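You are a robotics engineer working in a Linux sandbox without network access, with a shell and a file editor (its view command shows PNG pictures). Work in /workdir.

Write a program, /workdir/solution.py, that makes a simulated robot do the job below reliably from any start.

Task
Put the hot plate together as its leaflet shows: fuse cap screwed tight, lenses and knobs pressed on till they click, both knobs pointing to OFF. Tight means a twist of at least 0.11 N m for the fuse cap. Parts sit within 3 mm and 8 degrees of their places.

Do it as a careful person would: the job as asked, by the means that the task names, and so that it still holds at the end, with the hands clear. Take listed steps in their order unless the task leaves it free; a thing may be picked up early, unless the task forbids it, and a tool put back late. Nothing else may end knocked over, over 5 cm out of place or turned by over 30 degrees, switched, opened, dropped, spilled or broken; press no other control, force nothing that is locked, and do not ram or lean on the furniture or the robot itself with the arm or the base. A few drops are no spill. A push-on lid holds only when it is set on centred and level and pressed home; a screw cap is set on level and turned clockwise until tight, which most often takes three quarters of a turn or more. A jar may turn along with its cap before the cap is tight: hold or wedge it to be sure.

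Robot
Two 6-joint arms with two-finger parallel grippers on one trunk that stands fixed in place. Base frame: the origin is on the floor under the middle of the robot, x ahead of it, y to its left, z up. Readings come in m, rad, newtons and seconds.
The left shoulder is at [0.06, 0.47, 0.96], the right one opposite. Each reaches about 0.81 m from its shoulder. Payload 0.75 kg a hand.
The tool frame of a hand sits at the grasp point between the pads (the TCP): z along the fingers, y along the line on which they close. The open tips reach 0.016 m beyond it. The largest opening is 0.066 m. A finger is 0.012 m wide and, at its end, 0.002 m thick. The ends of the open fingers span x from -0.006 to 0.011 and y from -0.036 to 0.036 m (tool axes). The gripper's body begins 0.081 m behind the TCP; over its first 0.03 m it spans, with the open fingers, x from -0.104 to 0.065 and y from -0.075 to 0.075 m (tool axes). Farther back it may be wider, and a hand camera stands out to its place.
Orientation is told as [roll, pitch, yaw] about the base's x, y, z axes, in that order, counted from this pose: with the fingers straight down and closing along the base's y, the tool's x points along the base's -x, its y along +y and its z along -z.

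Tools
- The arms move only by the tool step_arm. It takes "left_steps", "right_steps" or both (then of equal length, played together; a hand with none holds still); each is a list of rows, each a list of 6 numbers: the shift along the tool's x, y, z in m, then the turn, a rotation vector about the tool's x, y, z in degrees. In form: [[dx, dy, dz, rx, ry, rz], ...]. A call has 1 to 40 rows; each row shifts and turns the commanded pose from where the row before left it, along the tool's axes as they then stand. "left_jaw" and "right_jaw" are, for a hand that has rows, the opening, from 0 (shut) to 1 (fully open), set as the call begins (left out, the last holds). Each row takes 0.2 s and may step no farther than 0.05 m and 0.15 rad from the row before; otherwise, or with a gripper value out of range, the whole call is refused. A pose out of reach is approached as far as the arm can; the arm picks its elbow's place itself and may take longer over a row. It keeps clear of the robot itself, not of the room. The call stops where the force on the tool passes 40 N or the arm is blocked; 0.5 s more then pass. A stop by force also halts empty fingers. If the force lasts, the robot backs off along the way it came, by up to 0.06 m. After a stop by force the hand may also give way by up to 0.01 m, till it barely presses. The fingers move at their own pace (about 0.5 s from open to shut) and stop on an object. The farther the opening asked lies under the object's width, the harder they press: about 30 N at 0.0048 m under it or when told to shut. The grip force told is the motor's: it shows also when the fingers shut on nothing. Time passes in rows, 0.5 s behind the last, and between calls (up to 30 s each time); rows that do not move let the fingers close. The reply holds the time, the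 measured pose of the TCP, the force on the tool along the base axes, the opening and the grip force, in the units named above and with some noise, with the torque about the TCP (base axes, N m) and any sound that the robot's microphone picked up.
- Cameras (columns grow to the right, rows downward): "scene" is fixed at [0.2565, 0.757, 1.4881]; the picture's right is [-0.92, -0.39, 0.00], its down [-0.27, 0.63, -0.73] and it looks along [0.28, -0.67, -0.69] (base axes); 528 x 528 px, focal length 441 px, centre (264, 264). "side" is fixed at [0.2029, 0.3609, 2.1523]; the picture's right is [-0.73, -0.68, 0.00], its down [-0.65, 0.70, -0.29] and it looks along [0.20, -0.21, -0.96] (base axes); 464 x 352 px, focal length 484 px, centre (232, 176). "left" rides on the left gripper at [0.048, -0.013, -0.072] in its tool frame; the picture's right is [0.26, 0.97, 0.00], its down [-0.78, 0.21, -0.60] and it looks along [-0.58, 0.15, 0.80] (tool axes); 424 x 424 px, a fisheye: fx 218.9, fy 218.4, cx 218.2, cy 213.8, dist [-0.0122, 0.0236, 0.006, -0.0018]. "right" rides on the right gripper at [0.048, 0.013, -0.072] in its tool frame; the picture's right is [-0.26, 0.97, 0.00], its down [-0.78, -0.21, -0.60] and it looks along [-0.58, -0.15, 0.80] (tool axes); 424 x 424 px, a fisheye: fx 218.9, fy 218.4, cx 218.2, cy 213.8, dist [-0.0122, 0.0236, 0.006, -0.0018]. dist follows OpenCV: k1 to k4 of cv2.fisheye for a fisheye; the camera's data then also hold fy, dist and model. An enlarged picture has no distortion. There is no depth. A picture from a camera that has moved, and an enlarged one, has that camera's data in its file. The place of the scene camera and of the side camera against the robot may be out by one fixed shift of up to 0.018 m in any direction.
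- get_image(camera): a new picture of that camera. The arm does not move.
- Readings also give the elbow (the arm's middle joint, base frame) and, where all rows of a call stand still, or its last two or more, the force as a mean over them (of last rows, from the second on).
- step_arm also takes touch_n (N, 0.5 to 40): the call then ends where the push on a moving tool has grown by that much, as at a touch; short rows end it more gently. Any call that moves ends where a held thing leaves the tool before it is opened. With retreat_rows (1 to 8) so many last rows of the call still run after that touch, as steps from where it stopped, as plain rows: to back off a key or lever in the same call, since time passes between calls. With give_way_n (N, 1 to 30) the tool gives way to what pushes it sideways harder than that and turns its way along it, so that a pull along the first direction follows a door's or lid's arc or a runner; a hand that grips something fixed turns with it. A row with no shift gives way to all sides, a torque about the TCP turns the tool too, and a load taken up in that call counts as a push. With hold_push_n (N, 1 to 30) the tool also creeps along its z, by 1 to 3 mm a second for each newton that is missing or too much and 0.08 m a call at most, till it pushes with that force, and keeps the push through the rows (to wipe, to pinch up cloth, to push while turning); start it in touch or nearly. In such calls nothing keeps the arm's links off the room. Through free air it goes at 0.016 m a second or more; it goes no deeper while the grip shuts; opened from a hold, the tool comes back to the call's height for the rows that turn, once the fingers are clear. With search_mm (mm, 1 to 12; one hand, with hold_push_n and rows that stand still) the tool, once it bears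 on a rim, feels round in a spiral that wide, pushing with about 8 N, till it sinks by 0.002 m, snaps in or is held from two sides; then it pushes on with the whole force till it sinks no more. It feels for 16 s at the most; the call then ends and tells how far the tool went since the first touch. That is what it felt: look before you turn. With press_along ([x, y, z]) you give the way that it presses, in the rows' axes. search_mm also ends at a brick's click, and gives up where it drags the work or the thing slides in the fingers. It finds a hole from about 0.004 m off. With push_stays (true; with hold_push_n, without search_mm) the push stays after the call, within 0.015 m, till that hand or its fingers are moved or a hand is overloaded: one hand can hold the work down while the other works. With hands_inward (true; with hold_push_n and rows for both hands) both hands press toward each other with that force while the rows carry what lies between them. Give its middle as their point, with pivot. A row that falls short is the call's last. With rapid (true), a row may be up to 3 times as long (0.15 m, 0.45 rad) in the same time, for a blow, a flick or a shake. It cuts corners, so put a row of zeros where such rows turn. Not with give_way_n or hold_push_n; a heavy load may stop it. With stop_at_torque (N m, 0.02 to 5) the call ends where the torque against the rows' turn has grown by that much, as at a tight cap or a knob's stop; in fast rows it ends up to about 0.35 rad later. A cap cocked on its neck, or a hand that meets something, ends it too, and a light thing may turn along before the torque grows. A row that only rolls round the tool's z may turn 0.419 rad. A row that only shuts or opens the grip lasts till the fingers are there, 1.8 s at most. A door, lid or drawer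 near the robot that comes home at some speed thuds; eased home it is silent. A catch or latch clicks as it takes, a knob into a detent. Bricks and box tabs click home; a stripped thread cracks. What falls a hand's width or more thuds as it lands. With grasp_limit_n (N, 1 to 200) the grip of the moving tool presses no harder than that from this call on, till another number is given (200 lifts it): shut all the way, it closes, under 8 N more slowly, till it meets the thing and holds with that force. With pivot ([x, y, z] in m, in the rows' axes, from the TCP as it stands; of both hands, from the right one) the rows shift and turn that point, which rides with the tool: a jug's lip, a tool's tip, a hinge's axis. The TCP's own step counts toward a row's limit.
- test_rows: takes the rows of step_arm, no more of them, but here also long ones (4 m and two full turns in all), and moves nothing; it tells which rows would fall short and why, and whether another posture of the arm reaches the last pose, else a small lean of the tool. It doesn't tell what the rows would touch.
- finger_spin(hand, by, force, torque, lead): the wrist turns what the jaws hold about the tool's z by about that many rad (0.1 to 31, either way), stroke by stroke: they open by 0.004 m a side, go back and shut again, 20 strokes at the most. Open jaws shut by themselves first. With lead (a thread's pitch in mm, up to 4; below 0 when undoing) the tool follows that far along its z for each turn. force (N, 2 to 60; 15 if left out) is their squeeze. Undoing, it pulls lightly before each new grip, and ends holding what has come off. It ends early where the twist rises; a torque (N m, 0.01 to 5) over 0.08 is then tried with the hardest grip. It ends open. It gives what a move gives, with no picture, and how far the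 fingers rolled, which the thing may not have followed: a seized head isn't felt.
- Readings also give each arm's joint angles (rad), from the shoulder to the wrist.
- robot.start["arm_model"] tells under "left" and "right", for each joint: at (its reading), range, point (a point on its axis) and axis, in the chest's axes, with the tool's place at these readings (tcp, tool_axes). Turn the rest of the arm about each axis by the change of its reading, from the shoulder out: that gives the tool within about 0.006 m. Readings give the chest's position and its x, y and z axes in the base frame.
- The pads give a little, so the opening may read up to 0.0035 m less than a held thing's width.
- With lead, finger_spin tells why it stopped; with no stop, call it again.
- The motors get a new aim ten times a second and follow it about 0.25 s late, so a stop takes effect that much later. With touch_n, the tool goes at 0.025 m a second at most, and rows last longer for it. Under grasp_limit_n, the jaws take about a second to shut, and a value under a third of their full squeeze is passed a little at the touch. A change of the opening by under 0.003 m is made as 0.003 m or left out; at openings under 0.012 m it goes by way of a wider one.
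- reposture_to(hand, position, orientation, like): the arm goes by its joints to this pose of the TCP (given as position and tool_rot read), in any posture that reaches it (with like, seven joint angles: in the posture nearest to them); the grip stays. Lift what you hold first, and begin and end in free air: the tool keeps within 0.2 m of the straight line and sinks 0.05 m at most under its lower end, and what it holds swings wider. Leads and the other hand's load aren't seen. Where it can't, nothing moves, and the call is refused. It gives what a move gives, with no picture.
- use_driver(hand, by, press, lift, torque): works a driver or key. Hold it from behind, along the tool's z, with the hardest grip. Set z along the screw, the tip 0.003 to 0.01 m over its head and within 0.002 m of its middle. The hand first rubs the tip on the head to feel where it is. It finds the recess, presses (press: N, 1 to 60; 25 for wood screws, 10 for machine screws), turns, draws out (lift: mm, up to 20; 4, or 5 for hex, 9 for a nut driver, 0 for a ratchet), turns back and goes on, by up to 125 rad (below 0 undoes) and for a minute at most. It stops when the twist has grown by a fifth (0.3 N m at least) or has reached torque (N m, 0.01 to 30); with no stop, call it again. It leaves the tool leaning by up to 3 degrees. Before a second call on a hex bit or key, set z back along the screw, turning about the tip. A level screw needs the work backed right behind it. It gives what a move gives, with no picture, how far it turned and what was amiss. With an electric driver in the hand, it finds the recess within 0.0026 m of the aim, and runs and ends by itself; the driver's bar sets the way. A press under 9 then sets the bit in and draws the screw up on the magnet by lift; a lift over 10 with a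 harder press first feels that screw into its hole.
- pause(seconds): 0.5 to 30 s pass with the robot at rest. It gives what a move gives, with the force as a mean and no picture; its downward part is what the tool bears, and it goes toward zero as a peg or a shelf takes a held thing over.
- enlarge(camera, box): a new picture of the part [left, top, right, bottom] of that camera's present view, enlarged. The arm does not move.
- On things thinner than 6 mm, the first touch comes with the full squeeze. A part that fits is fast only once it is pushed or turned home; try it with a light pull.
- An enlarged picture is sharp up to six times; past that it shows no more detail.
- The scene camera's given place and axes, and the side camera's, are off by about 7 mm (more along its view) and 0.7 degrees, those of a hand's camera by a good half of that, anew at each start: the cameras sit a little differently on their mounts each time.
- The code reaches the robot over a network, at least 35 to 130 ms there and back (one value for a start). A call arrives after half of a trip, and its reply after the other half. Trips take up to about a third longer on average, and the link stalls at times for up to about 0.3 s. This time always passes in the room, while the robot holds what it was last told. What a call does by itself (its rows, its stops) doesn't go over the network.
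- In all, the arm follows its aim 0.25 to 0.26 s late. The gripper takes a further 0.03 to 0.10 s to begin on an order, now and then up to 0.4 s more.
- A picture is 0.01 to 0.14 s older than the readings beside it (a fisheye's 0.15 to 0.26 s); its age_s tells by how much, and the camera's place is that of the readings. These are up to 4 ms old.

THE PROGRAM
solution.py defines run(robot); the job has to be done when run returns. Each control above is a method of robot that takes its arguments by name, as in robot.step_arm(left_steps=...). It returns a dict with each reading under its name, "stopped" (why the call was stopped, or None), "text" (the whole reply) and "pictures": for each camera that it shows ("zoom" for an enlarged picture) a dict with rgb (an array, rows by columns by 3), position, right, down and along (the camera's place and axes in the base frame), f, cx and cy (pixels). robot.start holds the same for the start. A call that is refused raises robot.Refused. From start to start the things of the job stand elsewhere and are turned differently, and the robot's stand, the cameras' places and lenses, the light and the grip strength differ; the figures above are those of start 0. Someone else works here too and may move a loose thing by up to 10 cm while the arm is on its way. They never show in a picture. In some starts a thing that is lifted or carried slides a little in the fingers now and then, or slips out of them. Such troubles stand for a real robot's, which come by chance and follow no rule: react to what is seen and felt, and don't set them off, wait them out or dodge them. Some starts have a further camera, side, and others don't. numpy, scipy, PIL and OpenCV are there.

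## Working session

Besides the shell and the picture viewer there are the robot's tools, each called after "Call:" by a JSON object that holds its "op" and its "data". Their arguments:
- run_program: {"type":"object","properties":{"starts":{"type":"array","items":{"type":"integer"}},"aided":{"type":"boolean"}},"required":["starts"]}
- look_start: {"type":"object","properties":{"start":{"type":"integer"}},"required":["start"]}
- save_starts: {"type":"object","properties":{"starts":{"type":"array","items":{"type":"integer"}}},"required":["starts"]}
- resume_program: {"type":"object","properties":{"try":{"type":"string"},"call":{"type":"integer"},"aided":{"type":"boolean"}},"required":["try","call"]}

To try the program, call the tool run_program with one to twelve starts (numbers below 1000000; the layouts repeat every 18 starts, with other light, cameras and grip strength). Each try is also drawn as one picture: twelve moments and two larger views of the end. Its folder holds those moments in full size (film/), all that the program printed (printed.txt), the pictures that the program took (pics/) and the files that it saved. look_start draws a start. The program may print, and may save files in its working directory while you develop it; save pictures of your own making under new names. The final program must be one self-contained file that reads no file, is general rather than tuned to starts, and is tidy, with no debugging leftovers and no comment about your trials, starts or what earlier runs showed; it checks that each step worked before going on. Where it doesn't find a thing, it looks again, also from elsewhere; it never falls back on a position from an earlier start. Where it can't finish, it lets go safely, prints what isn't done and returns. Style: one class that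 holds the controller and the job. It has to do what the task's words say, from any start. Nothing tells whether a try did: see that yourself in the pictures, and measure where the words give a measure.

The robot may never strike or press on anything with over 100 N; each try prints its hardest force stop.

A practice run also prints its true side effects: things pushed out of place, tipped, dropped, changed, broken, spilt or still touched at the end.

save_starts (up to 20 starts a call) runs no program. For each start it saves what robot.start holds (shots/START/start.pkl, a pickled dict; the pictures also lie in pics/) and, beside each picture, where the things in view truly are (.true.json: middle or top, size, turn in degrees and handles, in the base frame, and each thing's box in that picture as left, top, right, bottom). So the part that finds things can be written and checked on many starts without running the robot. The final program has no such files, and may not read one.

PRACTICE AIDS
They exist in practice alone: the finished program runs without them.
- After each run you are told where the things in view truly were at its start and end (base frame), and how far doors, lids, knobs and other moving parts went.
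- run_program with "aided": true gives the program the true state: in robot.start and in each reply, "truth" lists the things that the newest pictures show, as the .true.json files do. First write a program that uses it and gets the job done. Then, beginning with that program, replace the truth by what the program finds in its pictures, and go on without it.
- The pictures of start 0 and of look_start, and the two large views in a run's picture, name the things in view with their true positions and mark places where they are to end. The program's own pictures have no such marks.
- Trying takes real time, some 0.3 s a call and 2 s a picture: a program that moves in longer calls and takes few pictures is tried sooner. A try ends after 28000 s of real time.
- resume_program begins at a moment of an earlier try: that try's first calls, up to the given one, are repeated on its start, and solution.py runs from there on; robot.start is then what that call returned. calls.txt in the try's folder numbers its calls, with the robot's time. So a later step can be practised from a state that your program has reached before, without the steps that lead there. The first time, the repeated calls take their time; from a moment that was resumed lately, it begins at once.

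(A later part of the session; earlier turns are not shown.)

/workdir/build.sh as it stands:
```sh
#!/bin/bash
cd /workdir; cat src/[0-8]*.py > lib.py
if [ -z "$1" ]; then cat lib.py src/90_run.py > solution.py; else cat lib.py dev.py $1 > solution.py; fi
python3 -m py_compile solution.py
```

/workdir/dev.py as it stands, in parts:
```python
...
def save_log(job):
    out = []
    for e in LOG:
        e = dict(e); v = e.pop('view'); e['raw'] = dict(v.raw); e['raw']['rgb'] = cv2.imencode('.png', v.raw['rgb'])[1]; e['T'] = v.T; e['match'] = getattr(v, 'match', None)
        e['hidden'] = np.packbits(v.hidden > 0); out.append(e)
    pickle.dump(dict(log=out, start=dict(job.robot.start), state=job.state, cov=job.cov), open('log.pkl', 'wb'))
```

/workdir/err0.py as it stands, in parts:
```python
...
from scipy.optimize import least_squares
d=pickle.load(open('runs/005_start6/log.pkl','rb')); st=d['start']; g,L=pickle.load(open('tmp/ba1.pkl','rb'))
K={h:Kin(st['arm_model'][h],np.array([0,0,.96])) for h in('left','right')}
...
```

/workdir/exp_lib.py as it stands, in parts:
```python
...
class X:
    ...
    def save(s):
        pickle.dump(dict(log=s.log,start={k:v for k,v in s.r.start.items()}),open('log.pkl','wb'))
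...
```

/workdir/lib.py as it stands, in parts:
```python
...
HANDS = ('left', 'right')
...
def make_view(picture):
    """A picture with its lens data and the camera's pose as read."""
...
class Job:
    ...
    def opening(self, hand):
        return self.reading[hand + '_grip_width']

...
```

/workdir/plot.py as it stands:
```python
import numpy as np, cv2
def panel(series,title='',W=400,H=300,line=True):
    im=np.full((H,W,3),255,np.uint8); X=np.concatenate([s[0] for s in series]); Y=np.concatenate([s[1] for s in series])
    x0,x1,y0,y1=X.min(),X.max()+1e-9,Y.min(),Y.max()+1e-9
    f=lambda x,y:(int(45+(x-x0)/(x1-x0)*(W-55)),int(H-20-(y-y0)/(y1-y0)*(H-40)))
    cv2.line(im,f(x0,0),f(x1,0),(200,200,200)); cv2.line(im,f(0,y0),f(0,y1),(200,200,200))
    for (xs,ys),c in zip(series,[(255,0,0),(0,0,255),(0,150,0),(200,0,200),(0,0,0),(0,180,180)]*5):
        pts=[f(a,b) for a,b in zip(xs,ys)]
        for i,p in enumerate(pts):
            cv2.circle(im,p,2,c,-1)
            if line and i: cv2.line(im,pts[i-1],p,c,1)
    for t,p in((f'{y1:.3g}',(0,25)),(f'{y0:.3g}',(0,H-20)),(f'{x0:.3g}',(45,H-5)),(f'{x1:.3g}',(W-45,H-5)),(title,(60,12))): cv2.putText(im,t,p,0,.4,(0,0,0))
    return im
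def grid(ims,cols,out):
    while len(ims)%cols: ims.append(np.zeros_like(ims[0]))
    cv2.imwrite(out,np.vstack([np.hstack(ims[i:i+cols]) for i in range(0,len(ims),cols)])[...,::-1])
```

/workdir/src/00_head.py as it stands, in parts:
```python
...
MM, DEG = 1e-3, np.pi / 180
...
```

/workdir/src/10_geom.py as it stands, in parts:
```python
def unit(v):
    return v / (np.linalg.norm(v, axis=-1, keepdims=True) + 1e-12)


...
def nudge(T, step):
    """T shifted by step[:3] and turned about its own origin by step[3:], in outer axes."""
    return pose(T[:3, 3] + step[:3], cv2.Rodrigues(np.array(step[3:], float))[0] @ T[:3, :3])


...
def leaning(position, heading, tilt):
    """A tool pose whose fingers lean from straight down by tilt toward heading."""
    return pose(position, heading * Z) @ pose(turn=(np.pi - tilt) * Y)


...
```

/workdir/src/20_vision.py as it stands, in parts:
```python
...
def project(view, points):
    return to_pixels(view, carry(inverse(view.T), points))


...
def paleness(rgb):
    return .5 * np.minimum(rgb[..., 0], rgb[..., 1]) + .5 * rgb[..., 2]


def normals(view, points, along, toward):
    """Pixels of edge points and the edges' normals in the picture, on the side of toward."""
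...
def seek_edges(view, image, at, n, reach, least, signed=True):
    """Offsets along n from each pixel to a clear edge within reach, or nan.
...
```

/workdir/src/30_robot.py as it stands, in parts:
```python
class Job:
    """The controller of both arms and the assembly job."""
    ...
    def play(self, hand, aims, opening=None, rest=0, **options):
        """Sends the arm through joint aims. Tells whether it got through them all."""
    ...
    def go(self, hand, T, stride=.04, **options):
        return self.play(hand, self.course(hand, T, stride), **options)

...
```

Call:
{"op": "run_program", "data": {"starts": [1,14]}}

```text
start 1: the program ran to its end; ended at 129 s after 145 calls; force stops 0; side effects: none; picture: runs/006_start1/film.png
truly, at the start (base frame, m): large chrome bowl middle [0.38, 0.32, 0.768], turned -90.0 degrees; large heating element middle [0.558, 0.32, 0.77], turned -90.0 degrees; small chrome bowl middle [0.354, -0.351, 0.768], turned 162.0 degrees; small heating element middle [0.551, -0.302, 0.77], turned 178.0 degrees; cartridge fuse middle [0.327, 0.025, 0.776], turned -90.0 degrees; control knob middle [0.284, 0.205, 0.759], turned 26.0 degrees; control knob middle [0.331, -0.227, 0.763], turned -146.0 degrees; red lamp lens middle [0.339, -0.088, 0.76], turned 131.0 degrees; red lamp lens middle [0.344, -0.004, 0.76], turned -115.0 degrees; green lamp lens middle [0.285, -0.09, 0.748], turned 101.0 degrees; fuse cap middle [0.313, 0.09, 0.764], turned 52.0 degrees; hot plate middle [0.512, 0.005, 0.788], turned -90.0 degrees; hot plate parts board middle [0.475, 0.005, 0.755], turned -90.0 degrees
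truly, at the end (base frame, m): large chrome bowl middle [0.38, 0.32, 0.768], turned -90.0 degrees; large heating element middle [0.558, 0.32, 0.77], turned -90.0 degrees; small chrome bowl middle [0.354, -0.351, 0.768], turned 162.0 degrees; small heating element middle [0.551, -0.302, 0.77], turned 178.0 degrees; cartridge fuse middle [0.327, 0.025, 0.776], turned -90.0 degrees; control knob middle [0.284, 0.205, 0.759], turned 26.0 degrees; control knob middle [0.331, -0.227, 0.763], turned -146.0 degrees; red lamp lens middle [0.339, -0.088, 0.76], turned 131.0 degrees; red lamp lens middle [0.344, -0.004, 0.76], turned -115.0 degrees; green lamp lens middle [0.285, -0.09, 0.748], turned 101.0 degrees; fuse cap middle [0.313, 0.09, 0.764], turned 52.0 degrees; folded teal t-shirt middle [0.485, 0.535, 0.771], turned -89.0 degrees; bamboo tray middle [0.45, -0.57, 0.755], turned -90.0 degrees; folded teal t-shirt middle [0.495, 0.539, 0.75], turned -91.0 degrees; scouring salt tub middle [0.655, -0.45, 0.773], turned -90.0 degrees; palm brush middle [0.655, -0.52, 0.771], turned -90.0 degrees
3, 0.7], [-1.4, -1.0, 1.1], [1.1, -1.3, 1.1], [1.1, 0.5, -1.4], [-1.7, 1.0, -3.0]]
[[-0.9, -2.1, 1.6], [2.5, -0.0, 2.1], [-0.8, 1.4, 0.5], [-1.3, -0.9, 0.1], [-0.5, 0.3, -0.4], [0.9, 1.4, 0.0]]
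[[-0.8, -3.6, -1.9], [0.7, 0.8, 1.6], [0.7, 0.5, 1.3], [-0.3, 1.7, 0.4], [0.7, -0.2, -0.4], [-2.0, -1.1, -1.2]]
look 11 right True (310, 345, [-7.2, -11.9, 7.3], [4.43, 1.73, 1.57])
True True [-2.091  0.91  -4.225  1.038  3.82  -2.144]
look 12 right True (238, 248, [-4.8, -0.1, -1.3], [-0.05, 0.22, 0.26])
True True [ -0.782  -0.84   -1.89  -18.091   7.3     5.864]
look 13 right True (109, 114, [2.1, -0.0, 0.7], [-0.02, -0.02, -0.0])
True True [  3.312   1.563   7.325   4.256 -20.279   2.768]
look 14 right True (163, 169, [-0.9, -0.3, -1.0], [0.06, 0.18, 0.2])
True True [ 0.4   -0.632 -0.641  6.981 -0.794 -6.944]
look 15 right True (384, 392, [-0.9, 0.2, -0.7], [0.49, 0.28, 0.3])
look 16 right True (205, 230, [-1.7, -0.0, 0.2], [0.04, 0.17, 0.0])
look 17 right True (139, 157, [0.2, 0.1, -0.1], [-0.02, 0.08, 0.03])
look 18 right False (5, 14, [0.1, -0.1, -0.1], [-0.01, 0.02, -0.02])
look 19 right False (3, 4, [0.0, 0.0, 0.1], [0.01, -0.01, 0.0])
look 20 right False (0, 3, [0.0, 0.0, 0.0], [0.0, 0.0, 0.0])
look 21 right True (205, 230, [0.9, -0.3, 0.8], [0.03, -0.08, -0.05])
[[0.2, -1.4, 2.9], [-0.2, 0.4, -1.0], [-1.0, 2.2, -0.8], [1.1, -0.2, 1.1], [-0.4, -0.7, -0.4], [-0.5, -0.9, -0.1]]
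[[2.3, 2.5, 1.0], [-1.0, -0.9, -1.4], [-2.3, -0.5, -0.2], [2.1, 0.9, 1.6], [0.7, -1.7, 0.3], [0.0, 0.1, 0.5]]
[[-2.1, 0.9, -0.7], [0.0, 1.5, 0.2], [0.9, -1.2, -0.4], [1.6, 1.5, 0.6], [-1.4, 0.5, -1.1], [-1.1, -1.9, -1.7]]
[[1.4, 1.8, 2.2], [-0.5, -1.4, 0.5], [-1.8, -1.7, -0.1], [-0.1, 1.6, 0.8], [1.0, 0.5, 0.6], [0.1, 1.8, -0.3]]
[[1.5, 2.2, 11.1], [-0.5, -2.2, 1.7], [-1.5, -1.6, -1.9], [1.2, 0.1, 0.6], [1.3, 1.4, 0.3], [-0.7, -1.3, -1.8]]
[[-1.9, 0.7, 1.9], [0.3, -1.3, -0.9], [2.6, 0.5, 1.1], [0.4, 0.7, 0.6], [-0.1, 0.8, -0.9], [-3.3, 0.5, -1.7]]
[[1.2, -0.6, 1.3], [0.4, -0.0, 0.3], [0.7, -0.1, -0.3], [-1.3, 2.0, -1.5], [-1.2, -1.9, -1.8], [-2.0, -0.7, -1.1]]
[[3.3, 1.0, 2.7], [-0.9, 0.3, -0.4], [-2.9, -0.2, -0.1], [2.5, 0.1, 1.9], [1.3, -1.4, 1.1], [0.2, 2.3, 0.8]]
[0.515 0.011 0.811 0.007]
[-0.708 -0.351  0.637  0.162 -0.31  -0.773] [ 0.443 -0.17  -0.223] [-0.095 -0.014 -0.965  6.455 -7.051  0.207] [0.955 0.687 1.709 1.72  1.758 6.01 ]
[-1.237 -0.425 -0.106  5.133 -1.859 -3.806] [ 0.024 -0.149  0.349] [ 2.54  -6.273 -1.914 -2.632 -4.326  0.424] [0.95  0.702 1.714 1.755 1.733 6.002]

start 14: the program ran to its end; ended at 127 s after 145 calls; force stops 0; side effects: none; picture: runs/006_start14/film.png
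truly, at the start (base frame, m): large chrome bowl middle [0.43, 0.32, 0.768], turned -90.0 degrees; large heating element middle [0.608, 0.32, 0.77], turned -90.0 degrees; small chrome bowl middle [0.425, -0.33, 0.768], turned -179.0 degrees; small heating element middle [0.62, -0.295, 0.77], turned -177.0 degrees; cartridge fuse middle [0.377, 0.025, 0.776], turned -90.0 degrees; control knob middle [0.391, 0.2, 0.763], turned -11.0 degrees; control knob middle [0.363, -0.214, 0.763], turned 4.0 degrees; red lamp lens middle [0.389, -0.006, 0.76], turned -151.0 degrees; red lamp lens middle [0.324, -0.117, 0.748], turned -28.0 degrees; green lamp lens middle [0.328, -0.325, 0.748], turned 162.0 degrees; fuse cap middle [0.396, -0.151, 0.764], turned -105.0 degrees; hot plate middle [0.562, 0.005, 0.788], turned -90.0 degrees; hot plate parts board middle [0.525, 0.005, 0.755], turned -90.0 degrees; bamboo tray middle [0.5, -0.57, 0.755], turned -90.0 degrees; scouring salt tub middle [0.705, -0.45, 0.773], turned -90.0 degrees
truly, at the end (base frame, m): large chrome bowl middle [0.43, 0.32, 0.768], turned -90.0 degrees; large heating element middle [0.608, 0.32, 0.77], turned -90.0 degrees; small chrome bowl middle [0.425, -0.33, 0.768], turned -179.0 degrees; small heating element middle [0.62, -0.295, 0.77], turned -177.0 degrees; cartridge fuse middle [0.377, 0.025, 0.776], turned -90.0 degrees; control knob middle [0.391, 0.2, 0.763], turned -11.0 degrees; control knob middle [0.363, -0.214, 0.763], turned 4.0 degrees; red lamp lens middle [0.389, -0.006, 0.76], turned -151.0 degrees; red lamp lens middle [0.324, -0.117, 0.748], turned -28.0 degrees; green lamp lens middle [0.328, -0.325, 0.748], turned 162.0 degrees; fuse cap middle [0.396, -0.151, 0.764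], turned -105.0 degrees; folded teal t-shirt middle [0.535, 0.535, 0.771], turned -89.0 degrees; bamboo tray middle [0.5, -0.57, 0.755], turned -90.0 degrees; folded teal t-shirt middle [0.545, 0.539, 0.75], turned -91.0 degrees; scouring salt tub middle [0.705, -0.45, 0.773], turned -90.0 degrees
, -0.7, 0.5], [0.3, 0.5, -1.0], [0.7, 1.2, -2.2], [1.5, -2.0, 10.1], [1.8, -2.0, 8.6]]
[[-0.5, -1.7, -0.3], [0.9, 1.7, -2.0], [-0.1, 1.9, -3.2], [-2.3, 1.3, -3.3], [-0.7, -1.8, 1.3], [0.5, -0.7, 1.4]]
[[1.3, -1.3, 0.9], [-0.1, 0.1, 0.1], [-1.5, 0.6, -0.9], [2.0, 0.9, 3.5], [2.2, -1.6, 3.3], [0.9, 0.7, 0.7]]
look 11 right True (250, 291, [-5.3, -8.8, -6.3], [-1.89, 2.7, 0.23])
True True [-3.888  0.223 -2.042 -3.174  5.488  9.625]
look 12 right True (180, 255, [2.0, 1.7, -0.9], [-0.04, 0.05, 0.06])
True True [  1.591  -1.062  -1.178 -13.322  -1.947  -3.499]
look 13 right True (81, 101, [-0.2, -1.2, -1.0], [0.0, -0.07, 0.02])
True True [  1.612   0.156   4.439   3.545 -12.862   4.266]
look 14 right True (159, 171, [-0.5, -2.0, -0.2], [0.15, -0.4, 0.2])
True True [-0.222 -0.137 -0.75  -0.48   6.526 -1.221]
look 15 right True (349, 376, [1.5, 1.8, 0.2], [-0.02, 0.14, 0.37])
look 16 right True (198, 217, [0.3, 0.1, 1.4], [0.13, 0.04, 0.09])
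look 17 right True (138, 150, [0.1, -0.1, -0.1], [0.0, 0.09, 0.02])
look 18 right False (3, 18, [-0.0, -0.2, -0.2], [-0.02, 0.01, -0.01])
look 19 right False (0, 7, [0.1, 0.0, 0.1], [0.0, -0.0, -0.0])
look 20 right False (1, 5, [-0.1, -0.0, -0.1], [-0.0, 0.0, 0.0])
look 21 right True (202, 217, [0.6, -0.8, -0.4], [-0.05, 0.04, -0.05])
[[0.4, -0.1, 4.5], [1.0, 0.5, 0.8], [-0.4, 0.3, -1.7], [1.0, -2.1, -1.9], [-1.1, 1.7, -1.4], [-1.6, -0.1, -1.1]]
[[1.6, 1.5, 0.9], [0.9, 0.8, 1.4], [-1.6, -2.2, -1.7], [1.8, -1.8, 0.9], [-0.2, 0.8, 0.7], [0.6, 0.4, 0.9]]
[[-0.7, -0.0, 0.0], [-0.6, 0.2, 0.2], [0.8, -0.1, 1.0], [-0.8, 1.5, 1.8], [2.6, -0.1, 1.4], [1.2, 0.9, 0.8]]
[[-2.6, 1.5, -5.0], [-0.1, 0.4, -0.7], [-0.9, -1.3, -0.2], [3.1, -0.5, 3.4], [-0.8, 0.7, -0.4], [-0.3, -0.5, -0.7]]
[[-1.0, 0.5, -3.1], [-0.1, 0.6, 0.6], [0.1, -0.0, 0.7], [-0.8, -1.8, -0.4], [-0.8, 0.3, 0.3], [1.1, -1.0, -0.5]]
[[-2.1, -0.1, 2.2], [0.6, 0.5, 0.0], [0.8, 1.5, 0.4], [0.4, -2.0, -3.4], [-1.1, -2.2, -3.5], [0.6, 0.5, 0.6]]
[[-0.4, 0.3, 5.1], [-2.4, -0.8, -12.8], [1.1, -1.6, -5.0], [0.2, -0.2, -0.0], [-0.1, 1.3, 0.6], [2.0, -0.2, 0.8]]
[[1.0, 0.1, 0.1], [0.5, -0.9, 0.5], [-2.1, -0.2, 1.4], [1.3, -0.6, 3.3], [0.4, 2.0, 0.1], [-2.1, 0.6, -2.5]]
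[ 0.556  0.001  0.809 -0.01 ]
[0.107 0.232 0.109 0.57  0.184 0.039] [-0.11  -0.022 -0.135] [-7.797  4.236 -0.618 -6.507 -5.156 -0.333] [0.93  0.7   1.743 1.742 1.755 6.001]
[-0.907  0.468  0.17   0.975  2.376 -2.232] [-0.373 -0.097 -0.044] [ 0.129  0.105  1.841 -5.752  1.983 -0.759] [0.941 0.7   1.735 1.775 1.792 6.009]
```

```bash
cd /workdir; ls runs; R=$(ls -d runs/* | tail -1); cat $R/printed.txt
```

```text
002_start0
003_start0
004_start0
005_start6
006_start1
006_start14
True (297, 332, [17.9, 6.0, -57.3], [0.2, 0.18, 0.57]) [ 0.552  0.     0.801 -0.019] 1.1094601154327393
True True [ 1.882  0.773 -0.431  3.86   4.471  6.139]
look 1 left True (241, 302, [-0.5, 5.0, 0.7], [0.38, 0.16, 0.4])
True True [ 0.825 -0.053 -1.421 12.21  -1.2   -0.91 ]
look 2 left True (76, 97, [1.3, 0.7, -1.7], [0.09, -0.01, -0.01])
True True [  2.224   0.132   7.265  -0.888 -19.766   0.239]
look 3 left True (124, 139, [-0.4, 1.6, 0.1], [0.09, 0.0, 0.05])
True True [ 0.817  0.083  0.412 -5.951  3.94   1.6  ]
look 4 left True (355, 383, [1.1, -4.5, 0.4], [0.24, -0.09, -0.35])
look 5 left True (180, 187, [-0.3, 0.2, 0.4], [-0.12, 0.03, 0.04])
look 6 left True (141, 146, [0.4, -0.2, 0.1], [-0.02, 0.01, 0.04])
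look 7 left False (0, 8, [0.0, 0.0, -0.0], [0.0, 0.0, 0.0])
look 8 left False (0, 0, [0.0, 0.0, 0.0], [0.0, 0.0, 0.0])
look 9 left False (0, 0, [0.0, 0.0, 0.0], [0.0, 0.0, 0.0])
look 10 left True (180, 187, [0.1, 0.0, -0.6], [0.05, 0.05, -0.04])
[[-2.0, 2.0, -0.6], [0.5, 0.2, 2.9], [1.4, -0.1, 0.7], [-0.7, -1.7, -0.5], [-0.2, 1.4, -1.8], [-1.8, 3.0, -4.4]]
[[1.8, -2.4, 1.3], [1.2, -1.8, 3.6], [0.9, 0.5, 2.3], [2.1, -0.6, 1.7], [-0.9, -0.4, 0.2], [-1.8, 0.8, -1.8]]
[[-0.5, 1.6, -1.4], [0.1, -0.2, -0.6], [1.1, -0.7, 0.3], [-2.2, -0.3, -1.0], [0.8, -1.4, 0.4], [0.1, 0.5, -0.9]]
[[1.3, 0.7, 1.0], [0.5, -0.1, 0.8], [-0.4, 1.3, 0.1], [0.6, -0.4, 0.4], [-0.8, -0.5, 0.0], [-1.6, -0.4, -0.7]]
[[1.0, 0.9, -2.0], [-0.5, 1.7, -1.6], [-0.7, -0.7, 0.2], [1.4, -0.7, 1.9], [-1.1, -1.4, 1.3], [0.0, 1.5, 0.7]]
[[-0.8, -0.5, 0.8], [0.5, -0.7, 0.5], [0.3, 0.5, -1.0], [0.7, 1.2, -2.2], [1.5, -2.0, 10.1], [1.8, -2.0, 8.6]]
[[-0.5, -1.7, -0.3], [0.9, 1.7, -2.0], [-0.1, 1.9, -3.2], [-2.3, 1.3, -3.3], [-0.7, -1.8, 1.3], [0.5, -0.7, 1.4]]
[[1.3, -1.3, 0.9], [-0.1, 0.1, 0.1], [-1.5, 0.6, -0.9], [2.0, 0.9, 3.5], [2.2, -1.6, 3.3], [0.9, 0.7, 0.7]]
look 11 right True (250, 291, [-5.3, -8.8, -6.3], [-1.89, 2.7, 0.23])
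True True [-3.888  0.223 -2.042 -3.174  5.488  9.625]
look 12 right True (180, 255, [2.0, 1.7, -0.9], [-0.04, 0.05, 0.06])
True True [  1.591  -1.062  -1.178 -13.322  -1.947  -3.499]
look 13 right True (81, 101, [-0.2, -1.2, -1.0], [0.0, -0.07, 0.02])
True True [  1.612   0.156   4.439   3.545 -12.862   4.266]
look 14 right True (159, 171, [-0.5, -2.0, -0.2], [0.15, -0.4, 0.2])
True True [-0.222 -0.137 -0.75  -0.48   6.526 -1.221]
look 15 right True (349, 376, [1.5, 1.8, 0.2], [-0.02, 0.14, 0.37])
look 16 right True (198, 217, [0.3, 0.1, 1.4], [0.13, 0.04, 0.09])
look 17 right True (138, 150, [0.1, -0.1, -0.1], [0.0, 0.09, 0.02])
look 18 right False (3, 18, [-0.0, -0.2, -0.2], [-0.02, 0.01, -0.01])
look 19 right False (0, 7, [0.1, 0.0, 0.1], [0.0, -0.0, -0.0])
look 20 right False (1, 5, [-0.1, -0.0, -0.1], [-0.0, 0.0, 0.0])
look 21 right True (202, 217, [0.6, -0.8, -0.4], [-0.05, 0.04, -0.05])
[[0.4, -0.1, 4.5], [1.0, 0.5, 0.8], [-0.4, 0.3, -1.7], [1.0, -2.1, -1.9], [-1.1, 1.7, -1.4], [-1.6, -0.1, -1.1]]
[[1.6, 1.5, 0.9], [0.9, 0.8, 1.4], [-1.6, -2.2, -1.7], [1.8, -1.8, 0.9], [-0.2, 0.8, 0.7], [0.6, 0.4, 0.9]]
[[-0.7, -0.0, 0.0], [-0.6, 0.2, 0.2], [0.8, -0.1, 1.0], [-0.8, 1.5, 1.8], [2.6, -0.1, 1.4], [1.2, 0.9, 0.8]]
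[[-2.6, 1.5, -5.0], [-0.1, 0.4, -0.7], [-0.9, -1.3, -0.2], [3.1, -0.5, 3.4], [-0.8, 0.7, -0.4], [-0.3, -0.5, -0.7]]
[[-1.0, 0.5, -3.1], [-0.1, 0.6, 0.6], [0.1, -0.0, 0.7], [-0.8, -1.8, -0.4], [-0.8, 0.3, 0.3], [1.1, -1.0, -0.5]]
[[-2.1, -0.1, 2.2], [0.6, 0.5, 0.0], [0.8, 1.5, 0.4], [0.4, -2.0, -3.4], [-1.1, -2.2, -3.5], [0.6, 0.5, 0.6]]
[[-0.4, 0.3, 5.1], [-2.4, -0.8, -12.8], [1.1, -1.6, -5.0], [0.2, -0.2, -0.0], [-0.1, 1.3, 0.6], [2.0, -0.2, 0.8]]
[[1.0, 0.1, 0.1], [0.5, -0.9, 0.5], [-2.1, -0.2, 1.4], [1.3, -0.6, 3.3], [0.4, 2.0, 0.1], [-2.1, 0.6, -2.5]]
[ 0.556  0.001  0.809 -0.01 ]
[0.107 0.232 0.109 0.57  0.184 0.039] [-0.11  -0.022 -0.135] [-7.797  4.236 -0.618 -6.507 -5.156 -0.333] [0.93  0.7   1.743 1.742 1.755 6.001]
[-0.907  0.468  0.17   0.975  2.376 -2.232] [-0.373 -0.097 -0.044] [ 0.129  0.105  1.841 -5.752  1.983 -0.759] [0.941 0.7   1.735 1.775 1.792 6.009]
```

```bash
cd /workdir; cat >> dev.py <<'EOF'
import builtins, traceback
_out = open('out.txt', 'w')
def print(*a, **k):
    builtins.print(*a, file=_out, flush=True, **k)
def run(robot):
    j = Job(robot)
    try: body(j)
    except Exception:
        print(traceback.format_exc()); builtins.print('CRASH', traceback.format_exc()[-300:])
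    finally: save_log(j)
EOF
cat > e2.py <<'EOF'
def body(j):
    h='left'; a=j.arms[h]; tr=[]
    j.go(h, leaning([.48,.12,.92], -40*DEG, 20*DEG), rest=2)
    def rec(tag): tr.append((tag,a.aim.copy(),a.q.copy(),j.reading['left_position'],j.reading['left_tool_rot'],j.reading['left_contact_force'],j.reading['clock']))
    for k in range(6): j.play(h,[],rest=1); rec('still')
    for sg in (1,-1):
        for k in range(45):
            j.play(h,[a.aim+sg*np.array([.7,1.5,1.2,1.5,1.2,1.5])*1e-3]); rec('s')
    for sg in (1,-1):
        for k in range(12):
            j.play(h,[a.aim+sg*np.array([.7,1.5,1.2,1.5,1.2,1.5])*4e-3]); rec('b')
            j.play(h,[],rest=2); rec('b')
    pickle.dump(tr,open('tr.pkl','wb'))
EOF
./build.sh e2.py
```

```text
(no output)
```

Call:
{"op": "run_program", "data": {"starts": [1]}}

```text
start 1: the program ran to its end; ended at 125 s after 145 calls; force stops 0; side effects: none; picture: runs/007_start1/film.png
truly, at the start (base frame, m): large chrome bowl middle [0.38, 0.32, 0.768], turned -90.0 degrees; large heating element middle [0.558, 0.32, 0.77], turned -90.0 degrees; small chrome bowl middle [0.354, -0.351, 0.768], turned 162.0 degrees; small heating element middle [0.551, -0.302, 0.77], turned 178.0 degrees; cartridge fuse middle [0.327, 0.025, 0.776], turned -90.0 degrees; control knob middle [0.284, 0.205, 0.759], turned 26.0 degrees; control knob middle [0.331, -0.227, 0.763], turned -146.0 degrees; red lamp lens middle [0.339, -0.088, 0.76], turned 131.0 degrees; red lamp lens middle [0.344, -0.004, 0.76], turned -115.0 degrees; green lamp lens middle [0.285, -0.09, 0.748], turned 101.0 degrees; fuse cap middle [0.313, 0.09, 0.764], turned 52.0 degrees; hot plate middle [0.512, 0.005, 0.788], turned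 -90.0 degrees; hot plate parts board middle [0.475, 0.005, 0.755], turned -90.0 degrees
truly, at the end (base frame, m): large chrome bowl middle [0.38, 0.32, 0.768], turned -90.0 degrees; large heating element middle [0.558, 0.32, 0.77], turned -90.0 degrees; small chrome bowl middle [0.354, -0.351, 0.768], turned 162.0 degrees; small heating element middle [0.551, -0.302, 0.77], turned 178.0 degrees; cartridge fuse middle [0.327, 0.025, 0.776], turned -90.0 degrees; control knob middle [0.284, 0.205, 0.759], turned 26.0 degrees; control knob middle [0.331, -0.227, 0.763], turned -146.0 degrees; red lamp lens middle [0.339, -0.088, 0.76], turned 131.0 degrees; red lamp lens middle [0.344, -0.004, 0.76], turned -115.0 degrees; green lamp lens middle [0.285, -0.09, 0.748], turned 101.0 degrees; fuse cap middle [0.313, 0.09, 0.764], turned 52.0 degrees; hot plate middle [0.512, 0.005, 0.788], turned -90.0 degrees; hot plate parts board middle [0.475, 0.005, 0.755], turned -90.0 degrees; hot plate leaflet middle [0.84, 0.198, 0.873], turned -95.0 degrees; folded teal t-shirt middle [0.485, 0.535, 0.771], turned -89.0 degrees; yellow towel middle [0.767, -0.171, 0.766], its own corners [[0.714, -0.061, 0.778], [0.736, -0.124, 0.745], [0.72, -0.251, 0.768], [0.876, -0.146, 0.778]], 22% lying open
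```

```bash
cd /workdir; python3 - <<'EOF'
from plot import *; import pickle,glob
tr=pickle.load(open(sorted(glob.glob('runs/*/tr.pkl'))[-1],'rb'))
for t in tr[:6]: print(np.round((t[1]-t[2])*1e3,1),t[3:])
ims=[]
for j in range(6):
    S=[]
    for tag in('s','b'):
        r=[t for t in tr if t[0]==tag]; c=np.array([t[1][j] for t in r]); m=np.array([t[2][j] for t in r]); S.append(((c-tr[0][1][j])*1e3,(m-tr[0][1][j])*1e3))
    ims.append(panel(S,f'j{j}',480,420))
grid(ims,3,'tmp/a.png')
EOF
```

```text
[-0.2  5.9  6.5 -2.8 -3.4 -5.2] ([0.4803, 0.119, 0.9186], [-0.009, -0.349, -0.691], [1.9, -2.2, 3.6], 3.2)
[-0.2  5.9  6.5 -2.8 -3.4 -5.2] ([0.4802, 0.119, 0.9184], [-0.009, -0.349, -0.691], [1.9, -2.2, 3.5], 4.0)
[-0.2  5.9  4.5 -2.8 -2.4 -5.2] ([0.4801, 0.1191, 0.9181], [-0.009, -0.347, -0.691], [1.3, -1.3, 4.0], 4.8)
[-0.2  5.9  4.5 -2.8 -2.4 -5.2] ([0.4801, 0.1192, 0.9179], [-0.009, -0.347, -0.691], [1.3, -1.6, 2.6], 5.6)
[-0.2  5.9  4.5 -2.8 -2.4 -5.2] ([0.48, 0.1192, 0.9177], [-0.009, -0.347, -0.691], [1.2, -1.4, 3.1], 6.5)
[-0.2  5.9  4.5 -2.8 -2.4 -5.2] ([0.4799, 0.1192, 0.9175], [-0.009, -0.347, -0.691], [0.9, -0.2, 2.7], 7.2)
```

View /workdir/tmp/a.png

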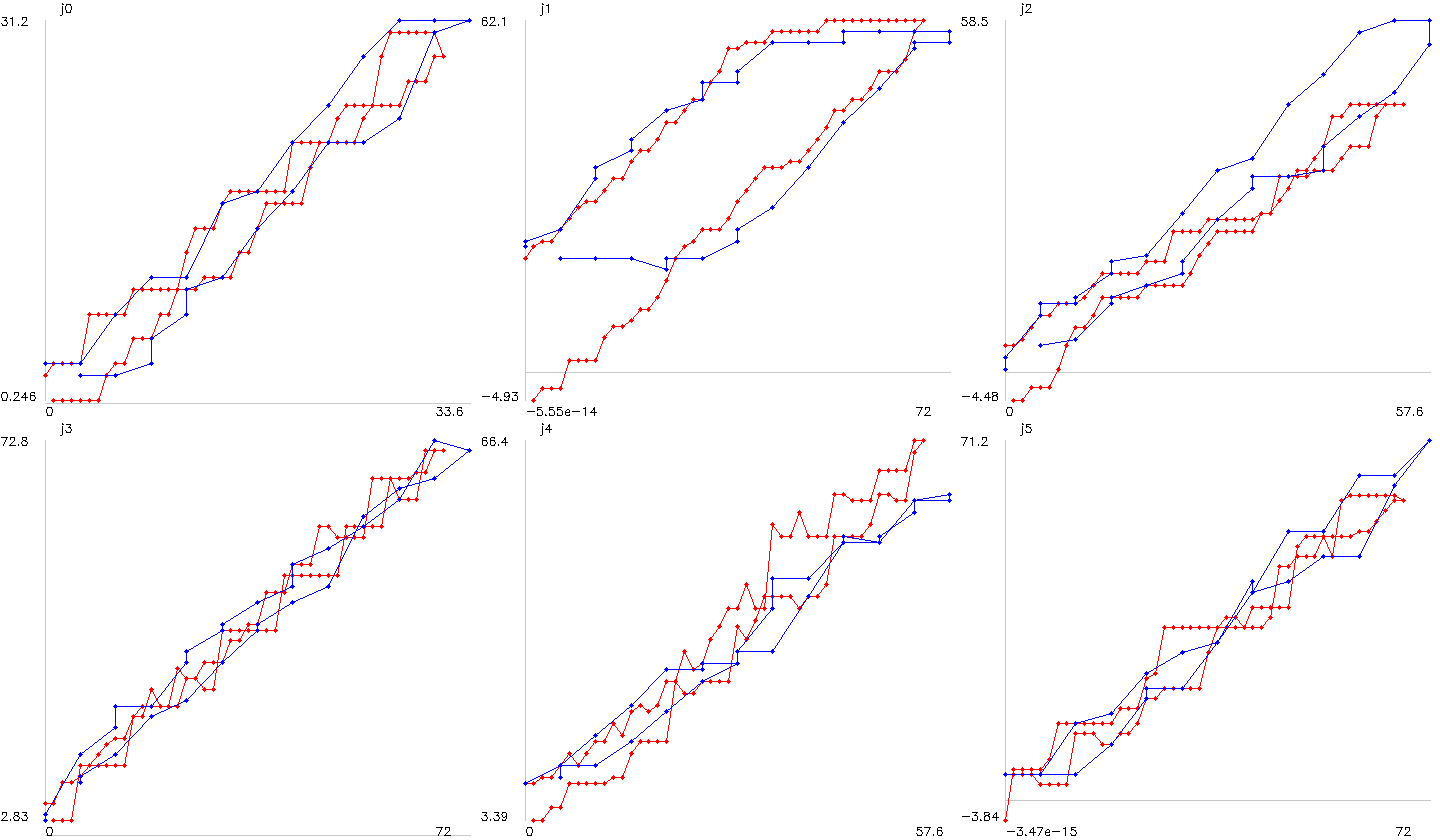

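```bash
cd /workdir; cat > logs.py <<'EOF'
import pickle, glob, sys
from lib import *
from PIL import Image
np.set_printoptions(precision=3, suppress=True, linewidth=200)
def load(run):
    if not run.startswith('runs/'): run=sorted(glob.glob(f'runs/{run}*'))[-1]
    return pickle.load(open(run+'/log.pkl','rb'))
def view_of(e):
    raw=dict(e['raw']); raw['rgb']=cv2.imdecode(raw['rgb'],1); v=make_view(raw); v.raw=raw; v.read=v.T; v.T=e['T']; v.hand=e['hand']
    n=raw['rgb'].shape[0]; v.hidden=np.unpackbits(e['hidden'])[:n*n].reshape(n,n).astype(np.float32); return v
def tile(ims,cols,out='tmp/a.png',size=None):
    if size: ims=[cv2.resize(i,(size,int(size*i.shape[0]/i.shape[1])),interpolation=cv2.INTER_AREA if size<i.shape[1] else cv2.INTER_CUBIC) for i in ims]
    h=max(i.shape[0] for i in ims); w=max(i.shape[1] for i in ims); M=np.zeros((h*((len(ims)+cols-1)//cols),w*cols,3),np.uint8)
    for k,i in enumerate(ims): M[k//cols*h:k//cols*h+i.shape[0],k%cols*w:k%cols*w+i.shape[1]]=np.clip(i,0,255)
    Image.fromarray(M).save(out)
def label(im,t):
    im=np.ascontiguousarray(np.clip(im,0,255).astype(np.uint8)); cv2.putText(im,str(t),(3,14),0,.45,(0,0,0),3); cv2.putText(im,str(t),(3,14),0,.45,(255,255,0),1); return im
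def fake_job(d,e=None):
    j=Job(Record(start=d['start']))
    if e is None: j.state,j.cov=d['state'].copy(),d['cov'].copy()
    else:
        j.state,j.cov=e['state'].copy(),e['cov'].astype(float); j.mounted=list(e['mounted']); j.reading=dict(j.reading); j.reading[e['hand']+'_grip_width']=e['opening']
        for h in HANDS: j.arms[h].q=e['q'][h]
    return j
EOF
python3 - <<'EOF'
from logs import *
d=load('006_start14'); ims=[]
for i in (6,7,8,9,17,18,19,20):
    v=view_of(d['log'][i]); im=(255*(v.raw['rgb']/255.)**.6).astype(np.uint8)
    cs,_=cv2.findContours(v.hidden.astype(np.uint8),cv2.RETR_LIST,cv2.CHAIN_APPROX_NONE); cv2.drawContours(im,cs,-1,(0,0,255),1); ims.append(label(im,i))
for i in (11,12,13,14):
    v=view_of(d['log'][i]); im=v.raw['rgb'].copy()
    cs,_=cv2.findContours(v.hidden.astype(np.uint8),cv2.RETR_LIST,cv2.CHAIN_APPROX_NONE); cv2.drawContours(im,cs,-1,(0,0,255),1); ims.append(label(im,i))
tile(ims,4)
for r in('006_start14','006_start1'):
    d=pickle.load(open(f'runs/{r}/log.pkl','rb')); print([round(e['opening'],4) for e in d['log'][5:11]])
EOF
```

```text
[0.0659, 0.0659, 0.0329, 0.0159, 0.0, 0.0659]
[0.066, 0.066, 0.033, 0.016, 0.0, 0.0658]
```

View /workdir/tmp/a.png

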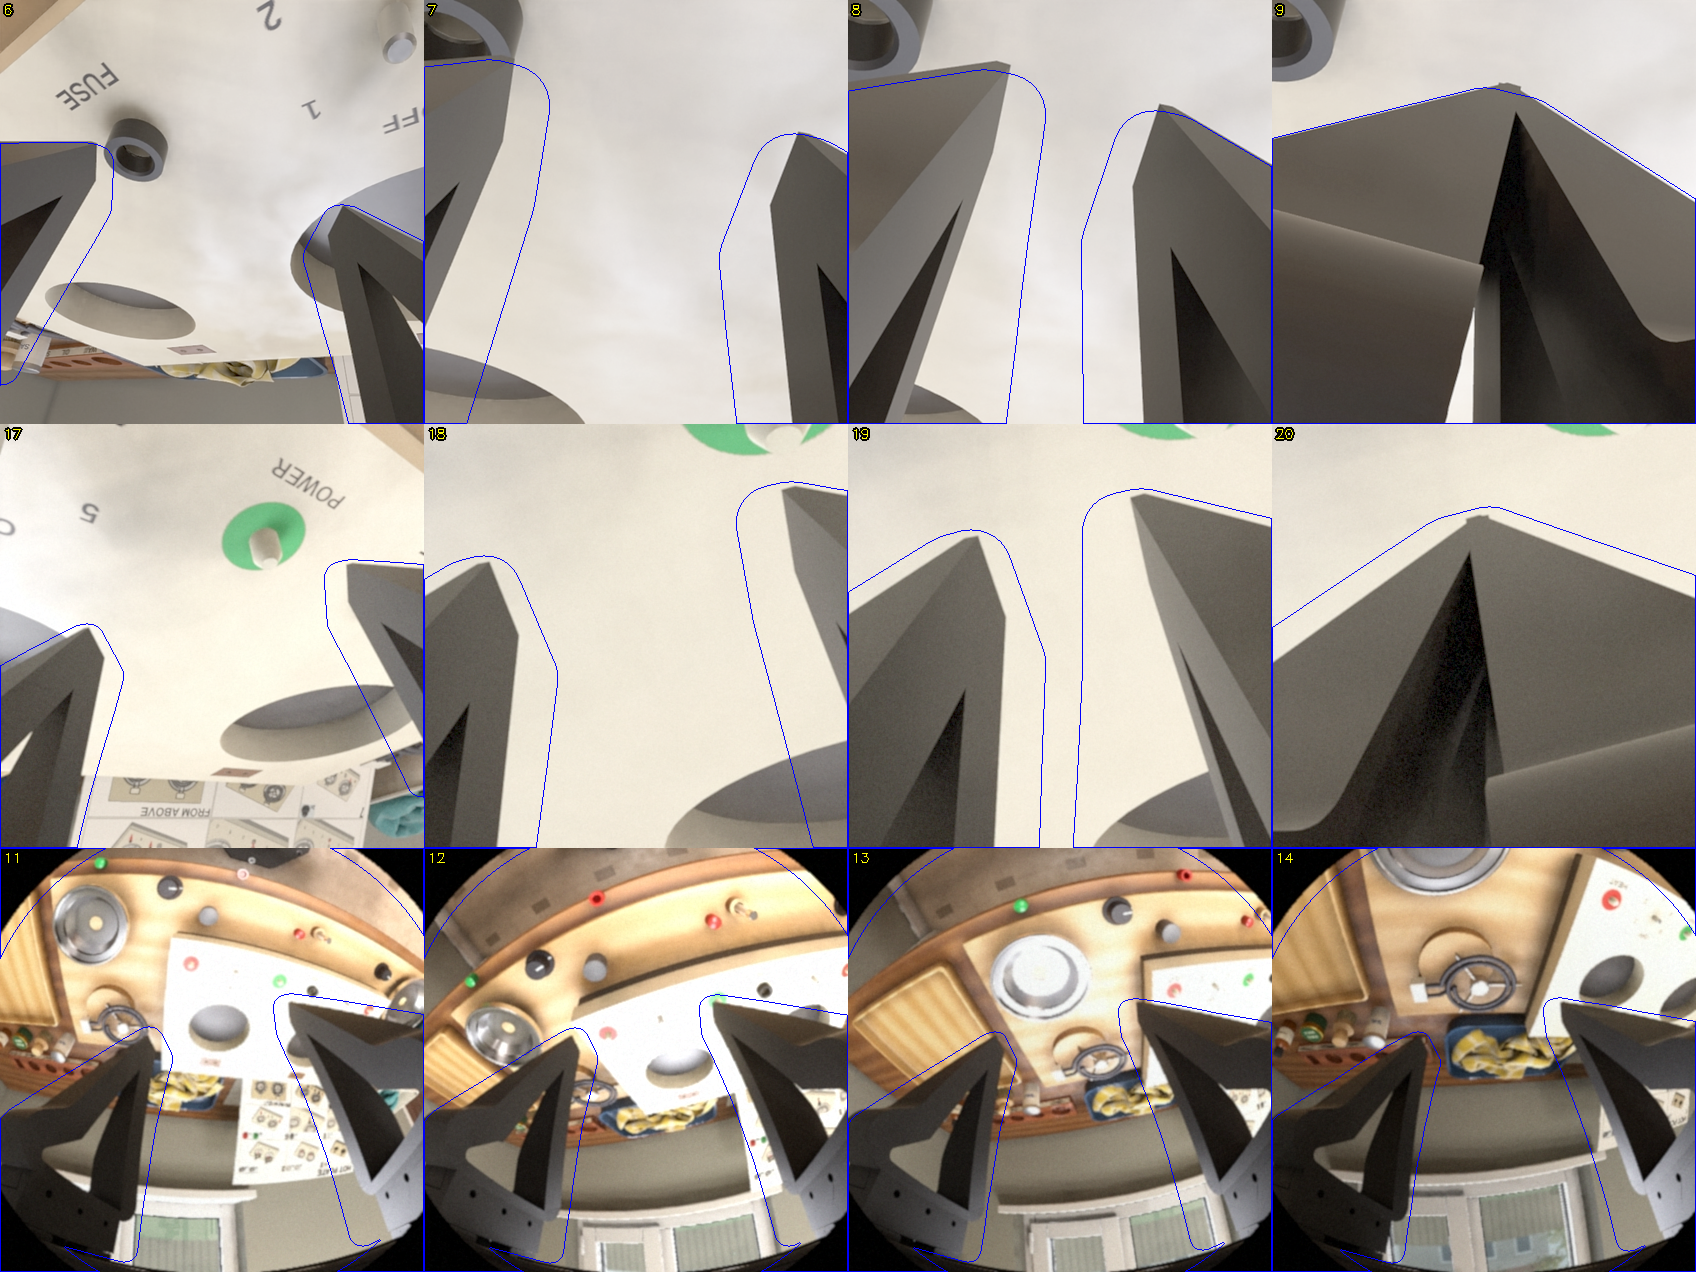

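```bash
cd /workdir; cat > fing.py <<'EOF'
from logs import *
from scipy.optimize import least_squares
# p: half width, far edge x at z=-25, ridge start (x,y), ridge at z=-15 (x,y), pad y offset, pad y at z=-25
p=np.array([6,-9.,6,1.2,14,16,0,0,0])
def lines(p,w,side):
    hw,fx,rx,ry,Rx,Ry,y0,y1,bias=p
    L=[((hw-1,y0,16),(-hw+1,y0,16),(0,-1,1),8),((-hw,y0,16),(fx,y1,-25),(-1,-1,0),16),((rx,ry,16),(Rx,Ry,-15),(1,1,1),24)]
    P=[];A=[];N=[]
    for a,b,n,k in L:
        a,b=np.array(a,float),np.array(b,float)
        for t in np.linspace(.08,.95,k): P.append(a+t*(b-a)); A.append(unit(b-a)); N.append(unit(np.array(n,float)))
    P,A,N=np.array(P)*MM+[0,w/2,0],np.array(A),np.array(N); m=np.array([1,side,1]); return P*m,A*m,N*m
S=[]
for r in('006_start14','006_start1'):
    d=pickle.load(open(f'runs/{r}/log.pkl','rb')); j=fake_job(d)
    for h in HANDS:
        a=j.arms[h]; vs=[(view_of(e),e['opening']) for e in d['log'] if e['tag']=='tips' and e['hand']==h and 'dist' not in e['raw']]
        for v,w in vs: v.hidden=None; v.pale=paleness(v.rgb)
        S.append(Record(cam=a.camera,seat=j.state[a.seat].copy(),prior=j.state[a.seat].copy(),L=np.linalg.cholesky(np.linalg.inv(j.cov[a.seat,a.seat])).T,vs=vs))
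def mod(p,w):
    A,B=lines(p,w,1),lines(p,w,-1); out=[np.vstack([a,b]) for a,b in zip(A,B)]
    if w<.01: out=[o[np.r_[24:48,72:96]] for o in out]
    return out
for reach in (40,30,20,14,10,6,4,3,2,2):
    obs=[]
    for s in S:
        for v,w in s.vs:
            v.T=nudge(s.cam,s.seat); P,A,N=mod(p,w); at,n=normals(v,P,A,N); f=seek_edges(v,v.pale,at,n,reach,25); ok=np.isfinite(f); obs.append((at+np.nan_to_num(f)[:,None]*n,n,ok))
    def res(x):
        out=[];k=0
        for i,s in enumerate(S):
            seat=x[9+6*i:15+6*i]
            for v,w in s.vs:
                v.T=nudge(s.cam,seat); m,n,ok=obs[k];k+=1; out.append((np.sum((project(v,mod(x[:9],w)[0])-m)*n,1)+x[8])[ok])
        return np.r_[np.concatenate(out),np.concatenate([s.L@(x[9+6*i:15+6*i]-s.prior) for i,s in enumerate(S)])*.3,(x[0]-6)*.05,(x[2]-x[0])*3,x[8]]
    r=least_squares(res,np.r_[p,np.concatenate([s.seat for s in S])],loss='cauchy',f_scale=max(.5,reach/4),x_scale='jac',max_nfev=15); p=r.x[:9]
    for i,s in enumerate(S): s.seat=r.x[9+6*i:15+6*i]
print(p,np.median(abs(r.fun)),len(r.fun))
for s in S: print(s.prior*1e3,s.seat*1e3)
ims=[]
for s in S[:2]:
    for v,w in s.vs:
        v.T=nudge(s.cam,s.seat); im=(255*(v.raw['rgb']/255.)**.6).astype(np.uint8)
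        for u in project(v,mod(p,w)[0]): cv2.circle(im,tuple(np.round(u*16).astype(int)),16,(255,0,0),-1,shift=4)
        ims.append(im)
tile(ims,4,size=340)
EOF
python3 fing.py
```

```text
[  5.237 -19.645   5.248  -0.216  10.531  14.908  -0.055   3.97    0.519] 0.21776680419422206 752
[-7.797  4.236 -0.618 -6.507 -5.156 -0.333] [-12.958   4.645  -1.551  -6.377   0.501  -1.048]
[ 0.129  0.105  1.841 -5.752  1.983 -0.759] [-4.262 -1.708  1.247 -5.48   1.362 -7.756]
[-0.095 -0.014 -0.965  6.455 -7.051  0.207] [-3.624 -0.422  0.261  5.253 -8.612  9.918]
[ 2.54  -6.273 -1.914 -2.632 -4.326  0.424] [-2.81  -6.337 -3.624 -1.132 -2.791 -0.773]
```

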